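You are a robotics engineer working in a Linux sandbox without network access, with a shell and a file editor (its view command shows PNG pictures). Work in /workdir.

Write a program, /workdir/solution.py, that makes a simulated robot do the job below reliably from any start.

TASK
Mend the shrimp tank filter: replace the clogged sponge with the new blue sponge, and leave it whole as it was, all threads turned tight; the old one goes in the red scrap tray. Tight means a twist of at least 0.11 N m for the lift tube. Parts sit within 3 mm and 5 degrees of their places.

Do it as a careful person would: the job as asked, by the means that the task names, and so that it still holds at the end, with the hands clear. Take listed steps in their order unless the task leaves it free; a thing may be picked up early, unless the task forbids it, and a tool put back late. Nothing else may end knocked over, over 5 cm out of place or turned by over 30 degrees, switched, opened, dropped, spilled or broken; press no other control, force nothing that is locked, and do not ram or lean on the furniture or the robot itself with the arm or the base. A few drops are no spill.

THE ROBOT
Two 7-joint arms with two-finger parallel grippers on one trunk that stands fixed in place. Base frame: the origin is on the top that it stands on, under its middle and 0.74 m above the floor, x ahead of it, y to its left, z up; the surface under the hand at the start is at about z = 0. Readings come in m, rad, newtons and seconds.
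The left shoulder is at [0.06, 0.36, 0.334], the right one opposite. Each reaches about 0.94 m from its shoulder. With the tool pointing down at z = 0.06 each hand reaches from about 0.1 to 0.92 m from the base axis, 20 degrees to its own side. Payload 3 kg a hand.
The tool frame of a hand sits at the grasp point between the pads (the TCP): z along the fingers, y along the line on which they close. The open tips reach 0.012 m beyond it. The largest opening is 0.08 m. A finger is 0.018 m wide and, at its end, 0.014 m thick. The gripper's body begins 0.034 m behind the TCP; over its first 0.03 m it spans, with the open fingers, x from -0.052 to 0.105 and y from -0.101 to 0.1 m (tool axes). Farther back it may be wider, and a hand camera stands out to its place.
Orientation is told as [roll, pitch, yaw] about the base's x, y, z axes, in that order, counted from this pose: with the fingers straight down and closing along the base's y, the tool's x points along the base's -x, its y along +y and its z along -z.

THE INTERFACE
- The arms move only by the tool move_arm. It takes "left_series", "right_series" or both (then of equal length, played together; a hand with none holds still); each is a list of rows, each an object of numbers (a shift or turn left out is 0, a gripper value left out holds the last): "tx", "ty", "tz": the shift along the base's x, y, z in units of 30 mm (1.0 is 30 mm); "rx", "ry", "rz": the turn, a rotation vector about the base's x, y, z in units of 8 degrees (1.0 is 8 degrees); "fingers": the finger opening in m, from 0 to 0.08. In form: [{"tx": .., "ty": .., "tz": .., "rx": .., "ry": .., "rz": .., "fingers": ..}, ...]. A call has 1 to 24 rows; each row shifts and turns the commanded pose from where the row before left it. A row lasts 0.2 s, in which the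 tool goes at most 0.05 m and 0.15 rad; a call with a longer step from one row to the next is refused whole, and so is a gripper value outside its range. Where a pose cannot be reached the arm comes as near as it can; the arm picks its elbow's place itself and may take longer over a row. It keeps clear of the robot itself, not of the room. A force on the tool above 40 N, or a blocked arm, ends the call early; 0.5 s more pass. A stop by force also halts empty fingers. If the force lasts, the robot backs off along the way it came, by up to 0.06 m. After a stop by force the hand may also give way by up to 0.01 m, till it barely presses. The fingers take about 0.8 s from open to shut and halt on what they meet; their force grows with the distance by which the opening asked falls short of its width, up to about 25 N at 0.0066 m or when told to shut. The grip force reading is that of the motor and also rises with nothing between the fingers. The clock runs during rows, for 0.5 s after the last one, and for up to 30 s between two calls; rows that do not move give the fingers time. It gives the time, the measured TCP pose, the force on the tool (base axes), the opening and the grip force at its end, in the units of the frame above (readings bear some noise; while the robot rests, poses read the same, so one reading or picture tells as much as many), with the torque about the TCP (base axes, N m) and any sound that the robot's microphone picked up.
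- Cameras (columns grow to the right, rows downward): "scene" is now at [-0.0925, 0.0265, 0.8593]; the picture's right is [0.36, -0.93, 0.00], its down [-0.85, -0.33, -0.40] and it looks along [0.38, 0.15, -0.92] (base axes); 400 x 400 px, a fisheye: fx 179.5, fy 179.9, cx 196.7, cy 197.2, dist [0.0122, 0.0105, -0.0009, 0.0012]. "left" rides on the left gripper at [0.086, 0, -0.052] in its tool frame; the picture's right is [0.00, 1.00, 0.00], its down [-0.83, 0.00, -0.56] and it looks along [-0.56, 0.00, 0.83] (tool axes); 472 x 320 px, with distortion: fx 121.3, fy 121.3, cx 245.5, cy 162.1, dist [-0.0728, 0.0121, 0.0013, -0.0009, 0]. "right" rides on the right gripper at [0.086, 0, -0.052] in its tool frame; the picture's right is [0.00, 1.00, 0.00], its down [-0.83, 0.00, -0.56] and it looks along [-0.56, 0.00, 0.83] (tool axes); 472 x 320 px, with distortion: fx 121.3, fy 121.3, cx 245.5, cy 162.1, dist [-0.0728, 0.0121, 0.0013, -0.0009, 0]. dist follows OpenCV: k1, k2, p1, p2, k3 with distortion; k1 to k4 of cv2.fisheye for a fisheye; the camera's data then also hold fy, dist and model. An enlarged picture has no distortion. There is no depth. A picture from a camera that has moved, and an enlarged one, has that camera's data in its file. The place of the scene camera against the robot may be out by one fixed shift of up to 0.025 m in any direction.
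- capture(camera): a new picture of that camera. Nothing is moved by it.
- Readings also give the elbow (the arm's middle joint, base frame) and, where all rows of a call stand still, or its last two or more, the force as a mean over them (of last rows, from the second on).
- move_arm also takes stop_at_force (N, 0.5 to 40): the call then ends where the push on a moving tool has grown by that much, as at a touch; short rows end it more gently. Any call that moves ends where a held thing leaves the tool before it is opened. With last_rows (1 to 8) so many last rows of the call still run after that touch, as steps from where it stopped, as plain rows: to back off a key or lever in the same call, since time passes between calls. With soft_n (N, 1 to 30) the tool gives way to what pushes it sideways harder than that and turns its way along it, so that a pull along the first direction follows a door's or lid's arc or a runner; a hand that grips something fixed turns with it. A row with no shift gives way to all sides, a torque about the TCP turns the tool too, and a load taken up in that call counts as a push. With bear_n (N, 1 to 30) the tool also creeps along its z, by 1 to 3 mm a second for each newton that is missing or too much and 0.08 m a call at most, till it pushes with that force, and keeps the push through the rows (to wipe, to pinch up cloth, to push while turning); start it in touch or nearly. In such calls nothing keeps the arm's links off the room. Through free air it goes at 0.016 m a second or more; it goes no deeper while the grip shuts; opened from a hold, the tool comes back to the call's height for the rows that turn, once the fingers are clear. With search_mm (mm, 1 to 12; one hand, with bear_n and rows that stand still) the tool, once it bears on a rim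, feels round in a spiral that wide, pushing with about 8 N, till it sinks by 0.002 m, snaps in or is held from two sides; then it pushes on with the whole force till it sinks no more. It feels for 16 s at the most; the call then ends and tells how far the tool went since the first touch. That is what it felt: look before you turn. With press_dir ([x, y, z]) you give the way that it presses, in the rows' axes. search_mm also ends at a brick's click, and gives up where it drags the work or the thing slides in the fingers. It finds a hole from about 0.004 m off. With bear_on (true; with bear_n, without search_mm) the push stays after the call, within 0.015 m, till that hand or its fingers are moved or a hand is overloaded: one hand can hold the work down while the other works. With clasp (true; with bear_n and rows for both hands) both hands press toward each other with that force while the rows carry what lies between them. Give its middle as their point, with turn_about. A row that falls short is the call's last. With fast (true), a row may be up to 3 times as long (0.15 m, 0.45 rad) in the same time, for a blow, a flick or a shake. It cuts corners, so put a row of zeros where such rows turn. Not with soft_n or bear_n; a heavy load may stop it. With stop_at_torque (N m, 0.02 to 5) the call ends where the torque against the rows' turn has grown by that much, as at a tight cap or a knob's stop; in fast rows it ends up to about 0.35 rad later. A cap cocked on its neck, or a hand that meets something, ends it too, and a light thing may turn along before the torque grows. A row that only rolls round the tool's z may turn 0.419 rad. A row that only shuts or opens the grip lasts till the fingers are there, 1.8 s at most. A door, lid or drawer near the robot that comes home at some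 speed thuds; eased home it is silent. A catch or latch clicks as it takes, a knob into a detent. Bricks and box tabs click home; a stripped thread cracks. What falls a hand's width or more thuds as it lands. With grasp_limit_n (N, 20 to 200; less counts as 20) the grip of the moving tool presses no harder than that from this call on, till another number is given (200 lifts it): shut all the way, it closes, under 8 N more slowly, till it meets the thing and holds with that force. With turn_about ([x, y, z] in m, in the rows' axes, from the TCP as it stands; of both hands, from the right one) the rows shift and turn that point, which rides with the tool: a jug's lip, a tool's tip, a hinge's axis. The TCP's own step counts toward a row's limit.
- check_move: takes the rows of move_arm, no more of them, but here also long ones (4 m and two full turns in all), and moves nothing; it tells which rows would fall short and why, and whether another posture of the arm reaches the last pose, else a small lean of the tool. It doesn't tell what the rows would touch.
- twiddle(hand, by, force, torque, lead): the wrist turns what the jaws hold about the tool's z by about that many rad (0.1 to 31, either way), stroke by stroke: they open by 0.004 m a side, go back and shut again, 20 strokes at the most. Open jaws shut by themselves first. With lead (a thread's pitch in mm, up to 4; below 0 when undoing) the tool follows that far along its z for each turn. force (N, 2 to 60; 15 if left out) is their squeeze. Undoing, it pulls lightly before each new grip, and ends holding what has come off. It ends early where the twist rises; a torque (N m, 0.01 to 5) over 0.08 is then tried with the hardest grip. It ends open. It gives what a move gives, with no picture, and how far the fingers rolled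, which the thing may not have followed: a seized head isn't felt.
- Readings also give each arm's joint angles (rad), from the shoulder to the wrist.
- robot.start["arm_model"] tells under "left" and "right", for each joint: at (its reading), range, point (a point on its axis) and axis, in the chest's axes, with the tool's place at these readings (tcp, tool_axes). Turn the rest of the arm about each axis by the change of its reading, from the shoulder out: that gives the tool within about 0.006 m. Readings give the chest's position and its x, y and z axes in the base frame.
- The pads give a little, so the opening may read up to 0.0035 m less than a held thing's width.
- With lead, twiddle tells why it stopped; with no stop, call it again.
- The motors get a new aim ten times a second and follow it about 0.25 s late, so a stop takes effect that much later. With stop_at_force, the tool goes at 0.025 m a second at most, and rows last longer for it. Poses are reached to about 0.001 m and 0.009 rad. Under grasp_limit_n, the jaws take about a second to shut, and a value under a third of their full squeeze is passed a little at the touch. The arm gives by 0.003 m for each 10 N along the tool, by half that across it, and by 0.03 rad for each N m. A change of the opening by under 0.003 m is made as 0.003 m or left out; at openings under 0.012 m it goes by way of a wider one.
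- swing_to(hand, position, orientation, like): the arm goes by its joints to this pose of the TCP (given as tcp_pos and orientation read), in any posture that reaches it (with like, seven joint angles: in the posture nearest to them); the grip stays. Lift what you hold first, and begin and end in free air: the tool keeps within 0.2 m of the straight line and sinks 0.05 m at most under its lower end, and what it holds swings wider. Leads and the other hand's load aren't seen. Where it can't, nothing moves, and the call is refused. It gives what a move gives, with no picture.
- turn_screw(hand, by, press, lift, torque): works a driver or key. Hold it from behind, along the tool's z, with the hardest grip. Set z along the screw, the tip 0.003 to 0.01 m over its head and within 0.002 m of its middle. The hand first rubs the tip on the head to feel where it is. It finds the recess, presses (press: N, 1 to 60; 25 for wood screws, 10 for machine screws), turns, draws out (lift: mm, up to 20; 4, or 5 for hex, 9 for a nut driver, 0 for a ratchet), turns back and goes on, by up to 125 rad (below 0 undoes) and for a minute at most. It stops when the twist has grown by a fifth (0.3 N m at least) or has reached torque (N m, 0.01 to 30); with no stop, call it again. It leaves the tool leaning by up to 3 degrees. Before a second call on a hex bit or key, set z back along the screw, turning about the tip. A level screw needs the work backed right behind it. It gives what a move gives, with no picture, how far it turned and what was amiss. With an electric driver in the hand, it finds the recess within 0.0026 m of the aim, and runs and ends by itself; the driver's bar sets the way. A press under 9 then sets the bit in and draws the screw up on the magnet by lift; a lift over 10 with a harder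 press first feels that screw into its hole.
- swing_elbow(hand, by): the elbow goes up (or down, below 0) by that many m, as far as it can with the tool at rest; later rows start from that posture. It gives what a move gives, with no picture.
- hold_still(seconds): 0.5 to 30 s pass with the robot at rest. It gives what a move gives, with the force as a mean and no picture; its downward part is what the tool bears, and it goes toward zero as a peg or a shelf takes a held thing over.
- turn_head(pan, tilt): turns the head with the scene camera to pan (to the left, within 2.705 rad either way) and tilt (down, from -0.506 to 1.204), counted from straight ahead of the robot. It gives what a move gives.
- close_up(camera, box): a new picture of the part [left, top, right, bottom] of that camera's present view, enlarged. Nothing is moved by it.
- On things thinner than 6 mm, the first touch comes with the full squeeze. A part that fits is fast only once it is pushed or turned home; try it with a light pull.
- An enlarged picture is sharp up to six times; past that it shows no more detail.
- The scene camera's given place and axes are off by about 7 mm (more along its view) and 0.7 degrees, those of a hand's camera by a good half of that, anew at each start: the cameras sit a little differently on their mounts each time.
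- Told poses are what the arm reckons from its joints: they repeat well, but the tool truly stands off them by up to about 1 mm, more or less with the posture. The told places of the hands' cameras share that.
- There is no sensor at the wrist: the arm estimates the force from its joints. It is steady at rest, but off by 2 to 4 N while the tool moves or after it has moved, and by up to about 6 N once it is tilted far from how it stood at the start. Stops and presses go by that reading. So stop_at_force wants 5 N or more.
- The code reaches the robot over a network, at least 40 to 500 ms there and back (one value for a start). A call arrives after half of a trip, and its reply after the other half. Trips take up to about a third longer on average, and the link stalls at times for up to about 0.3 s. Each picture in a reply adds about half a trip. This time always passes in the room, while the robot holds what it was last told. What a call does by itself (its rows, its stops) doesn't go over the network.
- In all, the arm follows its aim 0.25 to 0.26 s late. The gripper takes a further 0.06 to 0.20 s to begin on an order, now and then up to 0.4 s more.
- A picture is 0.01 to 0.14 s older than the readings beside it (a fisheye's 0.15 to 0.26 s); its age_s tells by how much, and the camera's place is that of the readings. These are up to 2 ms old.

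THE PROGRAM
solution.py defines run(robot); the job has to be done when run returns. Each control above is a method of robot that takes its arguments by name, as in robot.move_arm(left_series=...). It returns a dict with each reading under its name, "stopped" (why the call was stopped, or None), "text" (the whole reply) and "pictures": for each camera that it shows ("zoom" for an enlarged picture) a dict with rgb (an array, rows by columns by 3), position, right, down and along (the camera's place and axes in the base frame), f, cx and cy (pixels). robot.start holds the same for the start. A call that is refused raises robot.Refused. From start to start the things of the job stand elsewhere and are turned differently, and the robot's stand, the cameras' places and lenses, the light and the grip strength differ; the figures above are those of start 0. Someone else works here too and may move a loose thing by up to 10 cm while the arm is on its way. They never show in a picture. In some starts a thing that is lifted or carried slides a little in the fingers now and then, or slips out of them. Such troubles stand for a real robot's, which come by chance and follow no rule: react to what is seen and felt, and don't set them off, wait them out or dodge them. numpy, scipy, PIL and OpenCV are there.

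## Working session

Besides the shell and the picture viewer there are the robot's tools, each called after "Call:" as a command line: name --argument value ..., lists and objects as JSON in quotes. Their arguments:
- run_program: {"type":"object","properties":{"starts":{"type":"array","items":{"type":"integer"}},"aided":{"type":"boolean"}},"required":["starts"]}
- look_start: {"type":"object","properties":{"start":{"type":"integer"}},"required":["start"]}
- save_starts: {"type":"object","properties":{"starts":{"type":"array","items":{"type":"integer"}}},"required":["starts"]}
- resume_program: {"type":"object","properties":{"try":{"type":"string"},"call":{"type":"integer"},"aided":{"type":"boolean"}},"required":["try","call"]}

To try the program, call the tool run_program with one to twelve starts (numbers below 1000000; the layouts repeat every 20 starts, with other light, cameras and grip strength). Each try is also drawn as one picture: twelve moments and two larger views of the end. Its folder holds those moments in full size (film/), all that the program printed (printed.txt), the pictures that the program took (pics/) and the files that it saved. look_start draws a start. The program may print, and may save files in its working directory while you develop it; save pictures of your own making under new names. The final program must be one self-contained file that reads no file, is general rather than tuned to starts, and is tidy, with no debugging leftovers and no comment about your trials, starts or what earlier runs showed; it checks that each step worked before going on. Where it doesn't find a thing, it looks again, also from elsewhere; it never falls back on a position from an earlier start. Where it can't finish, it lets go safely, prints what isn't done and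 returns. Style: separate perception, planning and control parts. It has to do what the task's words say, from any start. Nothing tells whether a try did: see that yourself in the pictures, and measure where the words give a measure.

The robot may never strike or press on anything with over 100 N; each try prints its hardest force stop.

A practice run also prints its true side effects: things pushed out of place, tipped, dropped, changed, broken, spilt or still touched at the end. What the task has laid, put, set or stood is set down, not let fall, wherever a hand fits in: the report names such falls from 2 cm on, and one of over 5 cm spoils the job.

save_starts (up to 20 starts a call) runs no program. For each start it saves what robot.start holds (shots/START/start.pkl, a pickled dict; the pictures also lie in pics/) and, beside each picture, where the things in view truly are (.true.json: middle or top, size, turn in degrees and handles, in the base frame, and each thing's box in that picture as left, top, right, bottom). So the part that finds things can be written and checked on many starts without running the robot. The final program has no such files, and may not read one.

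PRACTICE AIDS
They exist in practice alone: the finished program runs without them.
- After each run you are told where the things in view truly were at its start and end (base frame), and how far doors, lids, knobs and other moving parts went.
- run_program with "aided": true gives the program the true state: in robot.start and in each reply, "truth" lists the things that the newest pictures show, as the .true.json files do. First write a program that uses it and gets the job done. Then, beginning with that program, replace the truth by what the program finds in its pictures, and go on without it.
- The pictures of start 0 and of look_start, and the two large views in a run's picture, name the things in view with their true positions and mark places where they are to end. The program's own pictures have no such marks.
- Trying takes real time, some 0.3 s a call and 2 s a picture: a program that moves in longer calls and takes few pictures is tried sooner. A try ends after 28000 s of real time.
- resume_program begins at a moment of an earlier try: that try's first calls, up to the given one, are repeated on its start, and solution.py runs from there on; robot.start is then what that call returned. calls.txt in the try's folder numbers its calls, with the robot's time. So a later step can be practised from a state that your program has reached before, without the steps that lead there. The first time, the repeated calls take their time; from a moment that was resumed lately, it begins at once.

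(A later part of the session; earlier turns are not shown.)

Call:
run_program --starts '[152,149,147,155,156,151,142,159,144,158]'

```text
start 152: the program ran to its end; ended at 618 s after 477 calls; force stops 0; side effects: none; picture: runs/088_start152/film.png
truly, at the start (base frame, m): sponge filter foot middle [0.339, 0.285, 0.068], turned -52.0 degrees; filter stone basket middle [0.339, 0.285, 0.032], turned -52.0 degrees; blue sponge middle [0.33, 0.056, 0.018], turned -66.0 degrees; white sponge middle [0.339, 0.285, 0.093], turned -52.0 degrees; filter top plate middle [0.339, 0.285, 0.114], turned -52.0 degrees; lift tube middle [0.339, 0.285, 0.157], turned -52.0 degrees; clogged sponge middle [0.339, 0.285, 0.062], turned -52.0 degrees; filter scrap top [0.556, 0.073, 0.004], turned -36.0 degrees; sponge filter leaflet middle [0.526, 0.391, 0.133], turned -46.0 degrees; red scrap tray middle [0.556, 0.073, 0.015], turned -36.0 degrees
truly, at the end (base frame, m): sponge filter foot middle [0.337, 0.286, 0.068], turned -51.0 degrees; filter stone basket middle [0.337, 0.287, 0.032], turned -51.0 degrees; blue sponge middle [0.337, 0.287, 0.062], turned -53.0 degrees; white sponge middle [0.337, 0.287, 0.093], turned -53.0 degrees; filter top plate middle [0.336, 0.286, 0.114], turned -30.0 degrees; lift tube middle [0.337, 0.286, 0.157], turned -41.0 degrees; clogged sponge middle [0.536, 0.088, 0.022], turned -78.0 degrees; filter scrap top [0.556, 0.073, 0.004], turned -36.0 degrees; red scrap tray middle [0.556, 0.073, 0.015], turned -36.0 degrees; sponge filter leaflet middle [0.526, 0.391, 0.133], turned -46.0 degrees
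Setback: something has been moved.
The filter is mended and the clogged sponge is in the scrap tray.

start 149: the program ran to its end; ended at 786 s after 568 calls; force stops 0; side effects: none; picture: runs/088_start149/film.png
truly, at the start (base frame, m): sponge filter foot middle [0.262, 0.288, 0.068], turned -70.0 degrees; filter stone basket middle [0.262, 0.288, 0.032], turned -70.0 degrees; blue sponge middle [0.344, 0.126, 0.018], turned 167.0 degrees; white sponge middle [0.262, 0.288, 0.093], turned -70.0 degrees; filter top plate middle [0.262, 0.288, 0.114], turned -70.0 degrees; lift tube middle [0.262, 0.288, 0.157], turned -70.0 degrees; clogged sponge middle [0.262, 0.288, 0.062], turned -70.0 degrees; filter scrap top [0.374, -0.089, 0.004], turned 54.0 degrees; sponge filter leaflet middle [0.437, 0.411, 0.133], turned -50.0 degrees; red scrap tray middle [0.374, -0.089, 0.015], turned 54.0 degrees; water test box middle [0.177, 0.757, 0.05], turned -50.0 degrees
truly, at the end (base frame, m): sponge filter foot middle [0.261, 0.287, 0.068], turned -76.0 degrees; filter stone basket middle [0.262, 0.287, 0.032], turned -76.0 degrees; blue sponge middle [0.262, 0.287, 0.062], turned -29.0 degrees; white sponge middle [0.261, 0.286, 0.093], turned -73.0 degrees; filter top plate middle [0.261, 0.286, 0.114], turned -126.0 degrees; lift tube middle [0.261, 0.287, 0.157], turned -122.0 degrees; clogged sponge middle [0.38, -0.093, 0.022], turned -85.0 degrees; filter scrap top [0.374, -0.089, 0.004], turned 54.0 degrees; sponge filter leaflet middle [0.437, 0.411, 0.133], turned -50.0 degrees; red scrap tray middle [0.374, -0.089, 0.015], turned 54.0 degrees
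Setback: the lift tube has slipped from the hand.
Setback: the top plate has slipped from the hand.
Setback: the clogged sponge clings to the stem.
Setback: something has been moved.
The filter is mended and the clogged sponge is in the scrap tray.

start 147: the program ran to its end; ended at 608 s after 466 calls; force stops 0; side effects: none; picture: runs/088_start147/film.png
truly, at the start (base frame, m): sponge filter foot middle [0.303, 0.168, 0.068], turned -113.0 degrees; filter stone basket middle [0.303, 0.168, 0.032], turned -113.0 degrees; blue sponge middle [0.252, -0.001, 0.018], turned -67.0 degrees; white sponge middle [0.303, 0.168, 0.093], turned -113.0 degrees; filter top plate middle [0.303, 0.168, 0.114], turned -113.0 degrees; lift tube middle [0.303, 0.168, 0.157], turned -113.0 degrees; clogged sponge middle [0.303, 0.168, 0.062], turned -113.0 degrees; filter scrap top [0.522, -0.07, 0.004], turned -39.0 degrees; sponge filter leaflet middle [0.416, 0.407, 0.133], turned -30.0 degrees; red scrap tray middle [0.522, -0.07, 0.015], turned -39.0 degrees
truly, at the end (base frame, m): sponge filter foot middle [0.297, 0.165, 0.068], turned -109.0 degrees; filter stone basket middle [0.298, 0.164, 0.032], turned -108.0 degrees; blue sponge middle [0.298, 0.165, 0.062], turned -51.0 degrees; white sponge middle [0.298, 0.164, 0.093], turned -116.0 degrees; filter top plate middle [0.298, 0.165, 0.114], turned -109.0 degrees; lift tube middle [0.297, 0.165, 0.157], turned -75.0 degrees; clogged sponge middle [0.534, -0.08, 0.022], turned -116.0 degrees; filter scrap top [0.522, -0.07, 0.004], turned -39.0 degrees; sponge filter leaflet middle [0.416, 0.407, 0.133], turned -30.0 degrees; red scrap tray middle [0.522, -0.07, 0.015], turned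 -39.0 degrees
The filter is mended and the clogged sponge is in the scrap tray.

start 155: the program ran to its end; ended at 591 s after 540 calls; force stops 0; side effects: none; picture: runs/088_start155/film.png
truly, at the start (base frame, m): sponge filter foot middle [0.371, 0.3, 0.068], turned -90.0 degrees; filter stone basket middle [0.371, 0.3, 0.032], turned -90.0 degrees; blue sponge middle [0.233, 0.159, 0.018], turned 28.0 degrees; white sponge middle [0.371, 0.3, 0.093], turned -90.0 degrees; filter top plate middle [0.371, 0.3, 0.114], turned -90.0 degrees; lift tube middle [0.371, 0.3, 0.157], turned -90.0 degrees; clogged sponge middle [0.371, 0.3, 0.062], turned -90.0 degrees; filter scrap top [0.516, 0.166, 0.004], turned -26.0 degrees; sponge filter leaflet middle [0.475, 0.505, 0.133], turned -46.0 degrees; red scrap tray middle [0.516, 0.166, 0.015], turned -26.0 degrees
truly, at the end (base frame, m): sponge filter foot middle [0.367, 0.299, 0.068], turned -93.0 degrees; filter stone basket middle [0.367, 0.299, 0.032], turned -93.0 degrees; blue sponge middle [0.367, 0.3, 0.062], turned -93.0 degrees; white sponge middle [0.368, 0.3, 0.093], turned -96.0 degrees; filter top plate middle [0.367, 0.299, 0.114], turned -88.0 degrees; lift tube middle [0.367, 0.299, 0.157], turned -58.0 degrees; clogged sponge middle [0.515, 0.165, 0.022], turned -97.0 degrees; filter scrap top [0.516, 0.166, 0.004], turned -26.0 degrees; red scrap tray middle [0.516, 0.166, 0.015], turned -26.0 degrees
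The filter is mended and the clogged sponge is in the scrap tray.

start 156: the program ran to its end; ended at 481 s after 485 calls; force stops 0; side effects: none; picture: runs/088_start156/film.png
truly, at the start (base frame, m): sponge filter foot middle [0.196, 0.266, 0.068], turned -75.0 degrees; filter stone basket middle [0.196, 0.266, 0.032], turned -75.0 degrees; blue sponge middle [0.258, 0.12, 0.018], turned 140.0 degrees; white sponge middle [0.196, 0.266, 0.093], turned -75.0 degrees; filter top plate middle [0.196, 0.266, 0.114], turned -75.0 degrees; lift tube middle [0.196, 0.266, 0.157], turned -75.0 degrees; clogged sponge middle [0.196, 0.266, 0.062], turned -75.0 degrees; filter scrap top [0.435, 0.015, 0.004], turned -28.0 degrees; sponge filter leaflet middle [0.371, 0.442, 0.133], turned -50.0 degrees; red scrap tray middle [0.435, 0.015, 0.015], turned -28.0 degrees
truly, at the end (base frame, m): sponge filter foot middle [0.197, 0.262, 0.068], turned -70.0 degrees; filter stone basket middle [0.198, 0.262, 0.032], turned -70.0 degrees; blue sponge middle [0.197, 0.262, 0.062], turned 140.0 degrees; white sponge middle [0.198, 0.262, 0.093], turned -67.0 degrees; filter top plate middle [0.198, 0.262, 0.114], turned 97.0 degrees; lift tube middle [0.234, 0.106, 0.035], turned 175.0 degrees; clogged sponge middle [0.436, 0.014, 0.022], turned -104.0 degrees; filter scrap top [0.432, 0.015, 0.004], turned -28.0 degrees; red scrap tray middle [0.432, 0.015, 0.015], turned -28.0 degrees; sponge filter leaflet middle [0.371, 0.442, 0.133], turned -50.0 degrees
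Setback: there is no way to the stem for the lift tube.
Setback: there is no way to the stem for the lift tube.
Setback: there is no way to the stem for the lift tube.
Setback: there is no way to the stem for the lift tube.
Setback: there is no way to the stem for the lift tube.
Setback: there is no way to the stem for the lift tube.
Setback: there is no way to the stem for the lift tube.
Setback: there is no way to the stem for the lift tube.
Setback: there is no way to the stem for the lift tube.
Not done: the lift tube is not in its place; the lift tube is not tightened over the new sponge.

start 151: the program ran to its end; ended at 583 s after 490 calls; force stops 0; side effects: none; picture: runs/088_start151/film.png
truly, at the start (base frame, m): sponge filter foot middle [0.251, 0.334, 0.068], turned -82.0 degrees; filter stone basket middle [0.251, 0.334, 0.032], turned -82.0 degrees; blue sponge middle [0.413, 0.115, 0.018], turned -44.0 degrees; white sponge middle [0.251, 0.334, 0.093], turned -82.0 degrees; filter top plate middle [0.251, 0.334, 0.114], turned -82.0 degrees; lift tube middle [0.251, 0.334, 0.157], turned -82.0 degrees; clogged sponge middle [0.251, 0.334, 0.062], turned -82.0 degrees; filter scrap top [0.392, -0.063, 0.004], turned 8.0 degrees; sponge filter leaflet middle [0.466, 0.429, 0.133], turned -49.0 degrees; red scrap tray middle [0.392, -0.063, 0.015], turned 8.0 degrees
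truly, at the end (base frame, m): sponge filter foot middle [0.249, 0.327, 0.068], turned -80.0 degrees; filter stone basket middle [0.25, 0.327, 0.032], turned -80.0 degrees; blue sponge middle [0.25, 0.327, 0.062], turned -159.0 degrees; white sponge middle [0.25, 0.327, 0.093], turned -70.0 degrees; filter top plate middle [0.25, 0.327, 0.114], turned -83.0 degrees; lift tube middle [0.249, 0.327, 0.157], turned -34.0 degrees; clogged sponge middle [0.392, -0.061, 0.022], turned -133.0 degrees; filter scrap top [0.392, -0.063, 0.004], turned 8.0 degrees; red scrap tray middle [0.392, -0.063, 0.015], turned 8.0 degrees; sponge filter leaflet middle [0.466, 0.429, 0.133], turned -49.0 degrees
The filter is mended and the clogged sponge is in the scrap tray.

start 142: the program ran to its end; ended at 584 s after 464 calls; force stops 0; side effects: none; picture: runs/088_start142/film.png
truly, at the start (base frame, m): sponge filter foot middle [0.234, 0.142, 0.068], turned -55.0 degrees; filter stone basket middle [0.234, 0.142, 0.032], turned -55.0 degrees; blue sponge middle [0.373, 0.008, 0.018], turned 37.0 degrees; white sponge middle [0.234, 0.142, 0.093], turned -55.0 degrees; filter top plate middle [0.234, 0.142, 0.114], turned -55.0 degrees; lift tube middle [0.234, 0.142, 0.157], turned -55.0 degrees; clogged sponge middle [0.234, 0.142, 0.062], turned -55.0 degrees; filter scrap top [0.517, -0.101, 0.004], turned -53.0 degrees; sponge filter leaflet middle [0.458, 0.272, 0.133], turned -38.0 degrees; red scrap tray middle [0.517, -0.101, 0.015], turned -53.0 degrees
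truly, at the end (base frame, m): sponge filter foot middle [0.23, 0.137, 0.068], turned -52.0 degrees; filter stone basket middle [0.231, 0.137, 0.032], turned -52.0 degrees; blue sponge middle [0.23, 0.137, 0.062], turned -93.0 degrees; white sponge middle [0.23, 0.137, 0.093], turned -46.0 degrees; filter top plate middle [0.23, 0.137, 0.114], turned -53.0 degrees; lift tube middle [0.23, 0.137, 0.157], turned -9.0 degrees; clogged sponge middle [0.527, -0.116, 0.022], turned -94.0 degrees; filter scrap top [0.517, -0.101, 0.004], turned -53.0 degrees; sponge filter leaflet middle [0.458, 0.272, 0.133], turned -38.0 degrees; red scrap tray middle [0.517, -0.101, 0.015], turned -53.0 degrees
The filter is mended and the clogged sponge is in the scrap tray.

start 159: the program ran to its end; ended at 615 s after 559 calls; force stops 0; side effects: none; picture: runs/088_start159/film.png
truly, at the start (base frame, m): sponge filter foot middle [0.199, 0.239, 0.068], turned -56.0 degrees; filter stone basket middle [0.199, 0.239, 0.032], turned -56.0 degrees; blue sponge middle [0.273, 0.007, 0.018], turned 40.0 degrees; white sponge middle [0.199, 0.239, 0.093], turned -56.0 degrees; filter top plate middle [0.199, 0.239, 0.114], turned -56.0 degrees; lift tube middle [0.199, 0.239, 0.157], turned -56.0 degrees; clogged sponge middle [0.199, 0.239, 0.062], turned -56.0 degrees; filter scrap top [0.467, 0.011, 0.004], turned 38.0 degrees; sponge filter leaflet middle [0.36, 0.368, 0.133], turned -46.0 degrees; red scrap tray middle [0.467, 0.011, 0.015], turned 38.0 degrees
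truly, at the end (base frame, m): sponge filter foot middle [0.199, 0.231, 0.068], turned -58.0 degrees; filter stone basket middle [0.199, 0.23, 0.032], turned -58.0 degrees; blue sponge middle [0.199, 0.23, 0.062], turned -24.0 degrees; white sponge middle [0.198, 0.23, 0.093], turned -91.0 degrees; filter top plate middle [0.199, 0.23, 0.114], turned -28.0 degrees; lift tube middle [0.199, 0.231, 0.157], turned -25.0 degrees; clogged sponge middle [0.465, 0.012, 0.022], turned -62.0 degrees; filter scrap top [0.467, 0.011, 0.004], turned 38.0 degrees; sponge filter leaflet middle [0.36, 0.368, 0.133], turned -46.0 degrees; red scrap tray middle [0.467, 0.011, 0.015], turned 38.0 degrees
Setback: the white sponge has slipped from the hand.
Setback: the white sponge has slipped from the hand.
Setback: the white sponge is not where it was.
The filter is mended and the clogged sponge is in the scrap tray.

start 144: the program ran to its end; ended at 745 s after 477 calls; force stops 0; side effects: none; picture: runs/088_start144/film.png
truly, at the start (base frame, m): sponge filter foot middle [0.293, 0.216, 0.068], turned -38.0 degrees; filter stone basket middle [0.293, 0.216, 0.032], turned -38.0 degrees; blue sponge middle [0.533, 0.074, 0.018], turned -41.0 degrees; white sponge middle [0.293, 0.216, 0.093], turned -38.0 degrees; filter top plate middle [0.293, 0.216, 0.114], turned -38.0 degrees; lift tube middle [0.293, 0.216, 0.157], turned -38.0 degrees; clogged sponge middle [0.293, 0.216, 0.062], turned -38.0 degrees; filter scrap top [0.6, -0.061, 0.004], turned -61.0 degrees; red scrap tray middle [0.6, -0.061, 0.015], turned -61.0 degrees; sponge filter leaflet middle [0.52, 0.353, 0.133], turned -42.0 degrees
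truly, at the end (base frame, m): sponge filter foot middle [0.287, 0.207, 0.068], turned -35.0 degrees; filter stone basket middle [0.287, 0.208, 0.032], turned -35.0 degrees; blue sponge middle [0.287, 0.208, 0.062], turned 152.0 degrees; white sponge middle [0.287, 0.208, 0.093], turned -28.0 degrees; filter top plate middle [0.287, 0.208, 0.114], turned -35.0 degrees; lift tube middle [0.287, 0.207, 0.157], turned 7.0 degrees; clogged sponge middle [0.597, -0.062, 0.022], turned -50.0 degrees; filter scrap top [0.6, -0.061, 0.004], turned -61.0 degrees; sponge filter leaflet middle [0.52, 0.353, 0.133], turned -42.0 degrees; red scrap tray middle [0.6, -0.061, 0.015], turned -61.0 degrees
The filter is mended and the clogged sponge is in the scrap tray.

start 158: the program ran to its end; ended at 598 s after 485 calls; force stops 0; side effects: none; picture: runs/088_start158/film.png
truly, at the start (base frame, m): sponge filter foot middle [0.228, 0.222, 0.068], turned -20.0 degrees; filter stone basket middle [0.228, 0.222, 0.032], turned -20.0 degrees; blue sponge middle [0.419, 0.076, 0.018], turned 13.0 degrees; white sponge middle [0.228, 0.222, 0.093], turned -20.0 degrees; filter top plate middle [0.228, 0.222, 0.114], turned -20.0 degrees; lift tube middle [0.228, 0.222, 0.157], turned -20.0 degrees; clogged sponge middle [0.228, 0.222, 0.062], turned -20.0 degrees; filter scrap top [0.452, -0.106, 0.004], turned -30.0 degrees; sponge filter leaflet middle [0.476, 0.36, 0.133], turned -41.0 degrees; red scrap tray middle [0.452, -0.106, 0.015], turned -30.0 degrees
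truly, at the end (base frame, m): sponge filter foot middle [0.226, 0.219, 0.068], turned -13.0 degrees; filter stone basket middle [0.226, 0.219, 0.032], turned -13.0 degrees; blue sponge middle [0.226, 0.219, 0.062], turned -22.0 degrees; white sponge middle [0.227, 0.22, 0.093], turned 0.0 degrees; filter top plate middle [0.227, 0.219, 0.114], turned -17.0 degrees; lift tube middle [0.226, 0.219, 0.157], turned 35.0 degrees; clogged sponge middle [0.451, -0.106, 0.022], turned 87.0 degrees; filter scrap top [0.452, -0.106, 0.004], turned -30.0 degrees; sponge filter leaflet middle [0.476, 0.36, 0.133], turned -41.0 degrees; red scrap tray middle [0.452, -0.106, 0.015], turned -30.0 degrees
The filter is mended and the clogged sponge is in the scrap tray.
```

```bash
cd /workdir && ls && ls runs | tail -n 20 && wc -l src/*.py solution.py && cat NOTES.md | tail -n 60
```

```text
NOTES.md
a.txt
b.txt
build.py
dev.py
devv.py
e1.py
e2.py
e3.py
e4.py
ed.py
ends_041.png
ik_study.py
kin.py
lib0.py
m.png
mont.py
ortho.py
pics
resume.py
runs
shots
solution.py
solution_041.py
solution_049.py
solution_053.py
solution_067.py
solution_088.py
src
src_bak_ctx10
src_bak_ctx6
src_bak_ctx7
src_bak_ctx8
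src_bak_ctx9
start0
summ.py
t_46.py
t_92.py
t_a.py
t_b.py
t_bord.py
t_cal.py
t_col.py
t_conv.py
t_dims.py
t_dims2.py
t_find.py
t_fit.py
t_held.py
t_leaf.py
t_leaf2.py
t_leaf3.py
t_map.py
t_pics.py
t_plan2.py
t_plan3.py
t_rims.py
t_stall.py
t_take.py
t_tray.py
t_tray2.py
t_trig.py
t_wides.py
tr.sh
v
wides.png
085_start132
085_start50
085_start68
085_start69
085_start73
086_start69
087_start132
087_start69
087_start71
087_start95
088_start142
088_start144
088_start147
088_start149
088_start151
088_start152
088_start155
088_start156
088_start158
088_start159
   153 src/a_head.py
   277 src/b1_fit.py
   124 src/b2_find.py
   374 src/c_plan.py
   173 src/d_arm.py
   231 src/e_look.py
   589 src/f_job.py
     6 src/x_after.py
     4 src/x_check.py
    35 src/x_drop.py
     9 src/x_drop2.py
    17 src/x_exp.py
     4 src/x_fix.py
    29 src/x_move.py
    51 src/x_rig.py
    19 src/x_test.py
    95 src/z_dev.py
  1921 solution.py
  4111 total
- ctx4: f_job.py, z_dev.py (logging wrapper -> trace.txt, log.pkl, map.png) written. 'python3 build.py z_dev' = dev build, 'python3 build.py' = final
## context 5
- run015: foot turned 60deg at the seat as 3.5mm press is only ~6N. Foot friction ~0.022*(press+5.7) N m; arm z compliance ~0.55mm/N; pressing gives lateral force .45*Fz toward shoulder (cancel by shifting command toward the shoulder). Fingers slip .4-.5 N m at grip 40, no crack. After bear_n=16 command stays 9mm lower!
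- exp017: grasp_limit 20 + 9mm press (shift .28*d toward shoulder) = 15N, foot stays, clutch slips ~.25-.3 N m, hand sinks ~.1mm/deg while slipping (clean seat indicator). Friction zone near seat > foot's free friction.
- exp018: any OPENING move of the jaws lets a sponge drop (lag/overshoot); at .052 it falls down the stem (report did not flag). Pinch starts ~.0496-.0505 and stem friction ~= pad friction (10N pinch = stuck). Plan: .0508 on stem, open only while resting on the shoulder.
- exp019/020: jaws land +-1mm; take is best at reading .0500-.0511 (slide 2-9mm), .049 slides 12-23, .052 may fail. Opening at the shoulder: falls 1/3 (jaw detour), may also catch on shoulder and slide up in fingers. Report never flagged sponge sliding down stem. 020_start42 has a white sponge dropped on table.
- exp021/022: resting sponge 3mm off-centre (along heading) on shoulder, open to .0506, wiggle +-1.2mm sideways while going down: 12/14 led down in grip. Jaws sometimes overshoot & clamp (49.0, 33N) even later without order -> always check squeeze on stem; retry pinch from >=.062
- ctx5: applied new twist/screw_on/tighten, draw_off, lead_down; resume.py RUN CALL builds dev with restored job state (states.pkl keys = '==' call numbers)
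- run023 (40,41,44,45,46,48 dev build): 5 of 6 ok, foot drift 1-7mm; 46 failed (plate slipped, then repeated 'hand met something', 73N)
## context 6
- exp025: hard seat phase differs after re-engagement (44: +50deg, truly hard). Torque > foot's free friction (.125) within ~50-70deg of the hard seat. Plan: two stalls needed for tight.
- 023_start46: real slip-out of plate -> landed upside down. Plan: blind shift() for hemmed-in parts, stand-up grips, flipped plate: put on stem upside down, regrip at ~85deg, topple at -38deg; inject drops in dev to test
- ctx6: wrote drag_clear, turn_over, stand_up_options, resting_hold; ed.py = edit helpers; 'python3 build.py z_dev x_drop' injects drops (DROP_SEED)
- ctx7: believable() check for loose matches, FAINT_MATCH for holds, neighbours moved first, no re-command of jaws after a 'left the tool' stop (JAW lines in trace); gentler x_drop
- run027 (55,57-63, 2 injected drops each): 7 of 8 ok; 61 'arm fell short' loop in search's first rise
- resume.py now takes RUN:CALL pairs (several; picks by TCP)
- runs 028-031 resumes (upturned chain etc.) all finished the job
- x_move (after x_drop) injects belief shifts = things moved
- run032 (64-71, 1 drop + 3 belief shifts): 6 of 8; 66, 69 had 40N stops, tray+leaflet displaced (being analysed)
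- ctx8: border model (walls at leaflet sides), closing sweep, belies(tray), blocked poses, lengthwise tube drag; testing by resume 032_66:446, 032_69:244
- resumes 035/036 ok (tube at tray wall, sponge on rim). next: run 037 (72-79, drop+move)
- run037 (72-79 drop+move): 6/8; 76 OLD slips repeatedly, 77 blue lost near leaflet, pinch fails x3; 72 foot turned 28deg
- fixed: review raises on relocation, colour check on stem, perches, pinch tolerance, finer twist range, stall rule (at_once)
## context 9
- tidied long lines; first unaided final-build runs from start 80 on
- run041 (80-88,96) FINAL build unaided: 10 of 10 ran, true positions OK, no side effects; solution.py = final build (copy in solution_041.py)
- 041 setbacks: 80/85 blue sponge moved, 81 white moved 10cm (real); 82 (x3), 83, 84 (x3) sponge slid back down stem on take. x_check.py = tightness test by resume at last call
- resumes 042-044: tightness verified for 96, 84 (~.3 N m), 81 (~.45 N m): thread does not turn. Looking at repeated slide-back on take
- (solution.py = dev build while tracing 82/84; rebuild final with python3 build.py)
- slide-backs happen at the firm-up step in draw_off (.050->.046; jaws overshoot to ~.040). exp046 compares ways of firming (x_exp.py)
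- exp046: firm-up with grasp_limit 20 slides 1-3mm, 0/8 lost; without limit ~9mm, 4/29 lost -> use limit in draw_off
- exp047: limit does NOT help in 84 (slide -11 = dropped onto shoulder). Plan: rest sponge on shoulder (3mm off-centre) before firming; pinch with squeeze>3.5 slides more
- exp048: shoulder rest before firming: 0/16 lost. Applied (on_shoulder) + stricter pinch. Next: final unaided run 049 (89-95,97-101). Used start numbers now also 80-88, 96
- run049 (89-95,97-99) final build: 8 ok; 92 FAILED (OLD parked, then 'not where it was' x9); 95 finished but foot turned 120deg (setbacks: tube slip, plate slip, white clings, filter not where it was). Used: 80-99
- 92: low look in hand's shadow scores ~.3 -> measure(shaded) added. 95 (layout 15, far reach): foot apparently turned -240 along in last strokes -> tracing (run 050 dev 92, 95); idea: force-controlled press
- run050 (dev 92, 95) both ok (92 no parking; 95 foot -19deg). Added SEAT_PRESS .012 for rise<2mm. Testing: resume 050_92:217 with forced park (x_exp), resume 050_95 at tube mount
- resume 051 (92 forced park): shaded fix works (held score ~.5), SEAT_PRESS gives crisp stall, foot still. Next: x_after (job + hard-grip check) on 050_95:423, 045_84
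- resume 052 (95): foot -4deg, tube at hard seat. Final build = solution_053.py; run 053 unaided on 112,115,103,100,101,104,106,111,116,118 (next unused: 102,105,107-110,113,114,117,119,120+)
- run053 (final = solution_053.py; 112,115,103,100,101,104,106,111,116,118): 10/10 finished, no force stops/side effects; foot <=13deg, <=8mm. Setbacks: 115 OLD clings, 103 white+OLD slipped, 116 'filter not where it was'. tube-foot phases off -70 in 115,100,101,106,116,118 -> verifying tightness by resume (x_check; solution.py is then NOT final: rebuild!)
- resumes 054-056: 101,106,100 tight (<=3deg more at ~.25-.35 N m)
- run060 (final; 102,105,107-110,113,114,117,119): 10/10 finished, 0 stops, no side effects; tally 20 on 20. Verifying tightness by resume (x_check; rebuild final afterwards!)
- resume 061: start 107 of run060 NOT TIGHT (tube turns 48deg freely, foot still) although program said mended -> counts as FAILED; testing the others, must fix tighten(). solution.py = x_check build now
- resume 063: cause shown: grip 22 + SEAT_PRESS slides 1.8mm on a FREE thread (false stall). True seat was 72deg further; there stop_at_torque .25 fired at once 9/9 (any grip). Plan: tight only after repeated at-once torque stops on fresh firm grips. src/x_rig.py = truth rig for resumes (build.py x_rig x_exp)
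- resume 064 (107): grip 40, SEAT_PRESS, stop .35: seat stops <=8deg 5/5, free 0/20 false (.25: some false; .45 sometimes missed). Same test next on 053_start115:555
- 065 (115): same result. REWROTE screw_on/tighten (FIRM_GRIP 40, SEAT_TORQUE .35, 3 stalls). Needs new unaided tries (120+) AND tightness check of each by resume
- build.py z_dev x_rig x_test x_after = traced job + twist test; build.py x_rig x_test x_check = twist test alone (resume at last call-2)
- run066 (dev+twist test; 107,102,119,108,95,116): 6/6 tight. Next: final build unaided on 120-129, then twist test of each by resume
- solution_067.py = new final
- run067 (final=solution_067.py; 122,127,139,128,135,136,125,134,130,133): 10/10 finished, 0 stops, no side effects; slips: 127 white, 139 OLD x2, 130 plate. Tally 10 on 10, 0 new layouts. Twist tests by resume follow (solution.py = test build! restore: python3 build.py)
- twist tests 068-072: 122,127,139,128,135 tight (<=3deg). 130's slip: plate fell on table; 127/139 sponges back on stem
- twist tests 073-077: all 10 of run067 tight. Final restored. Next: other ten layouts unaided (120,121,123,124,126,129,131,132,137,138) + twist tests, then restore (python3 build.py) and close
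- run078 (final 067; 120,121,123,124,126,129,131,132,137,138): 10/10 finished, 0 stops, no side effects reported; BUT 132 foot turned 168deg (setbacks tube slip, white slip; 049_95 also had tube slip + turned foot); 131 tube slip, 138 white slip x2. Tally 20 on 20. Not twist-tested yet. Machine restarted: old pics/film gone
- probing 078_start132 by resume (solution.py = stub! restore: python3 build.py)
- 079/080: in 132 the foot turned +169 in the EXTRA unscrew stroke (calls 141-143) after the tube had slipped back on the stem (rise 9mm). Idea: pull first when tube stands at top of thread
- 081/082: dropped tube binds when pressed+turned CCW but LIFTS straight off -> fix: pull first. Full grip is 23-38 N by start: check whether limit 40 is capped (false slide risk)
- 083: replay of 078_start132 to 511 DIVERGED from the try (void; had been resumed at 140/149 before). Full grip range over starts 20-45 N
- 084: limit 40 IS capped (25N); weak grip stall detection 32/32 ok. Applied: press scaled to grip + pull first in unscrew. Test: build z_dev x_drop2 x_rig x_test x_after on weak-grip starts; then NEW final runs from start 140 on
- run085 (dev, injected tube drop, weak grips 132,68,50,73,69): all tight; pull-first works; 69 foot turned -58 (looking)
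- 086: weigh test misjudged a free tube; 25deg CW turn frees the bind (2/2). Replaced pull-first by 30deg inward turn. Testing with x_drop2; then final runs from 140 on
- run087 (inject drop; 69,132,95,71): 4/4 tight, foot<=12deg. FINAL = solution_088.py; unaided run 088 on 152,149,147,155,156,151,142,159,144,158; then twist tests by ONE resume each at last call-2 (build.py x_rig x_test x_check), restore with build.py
```

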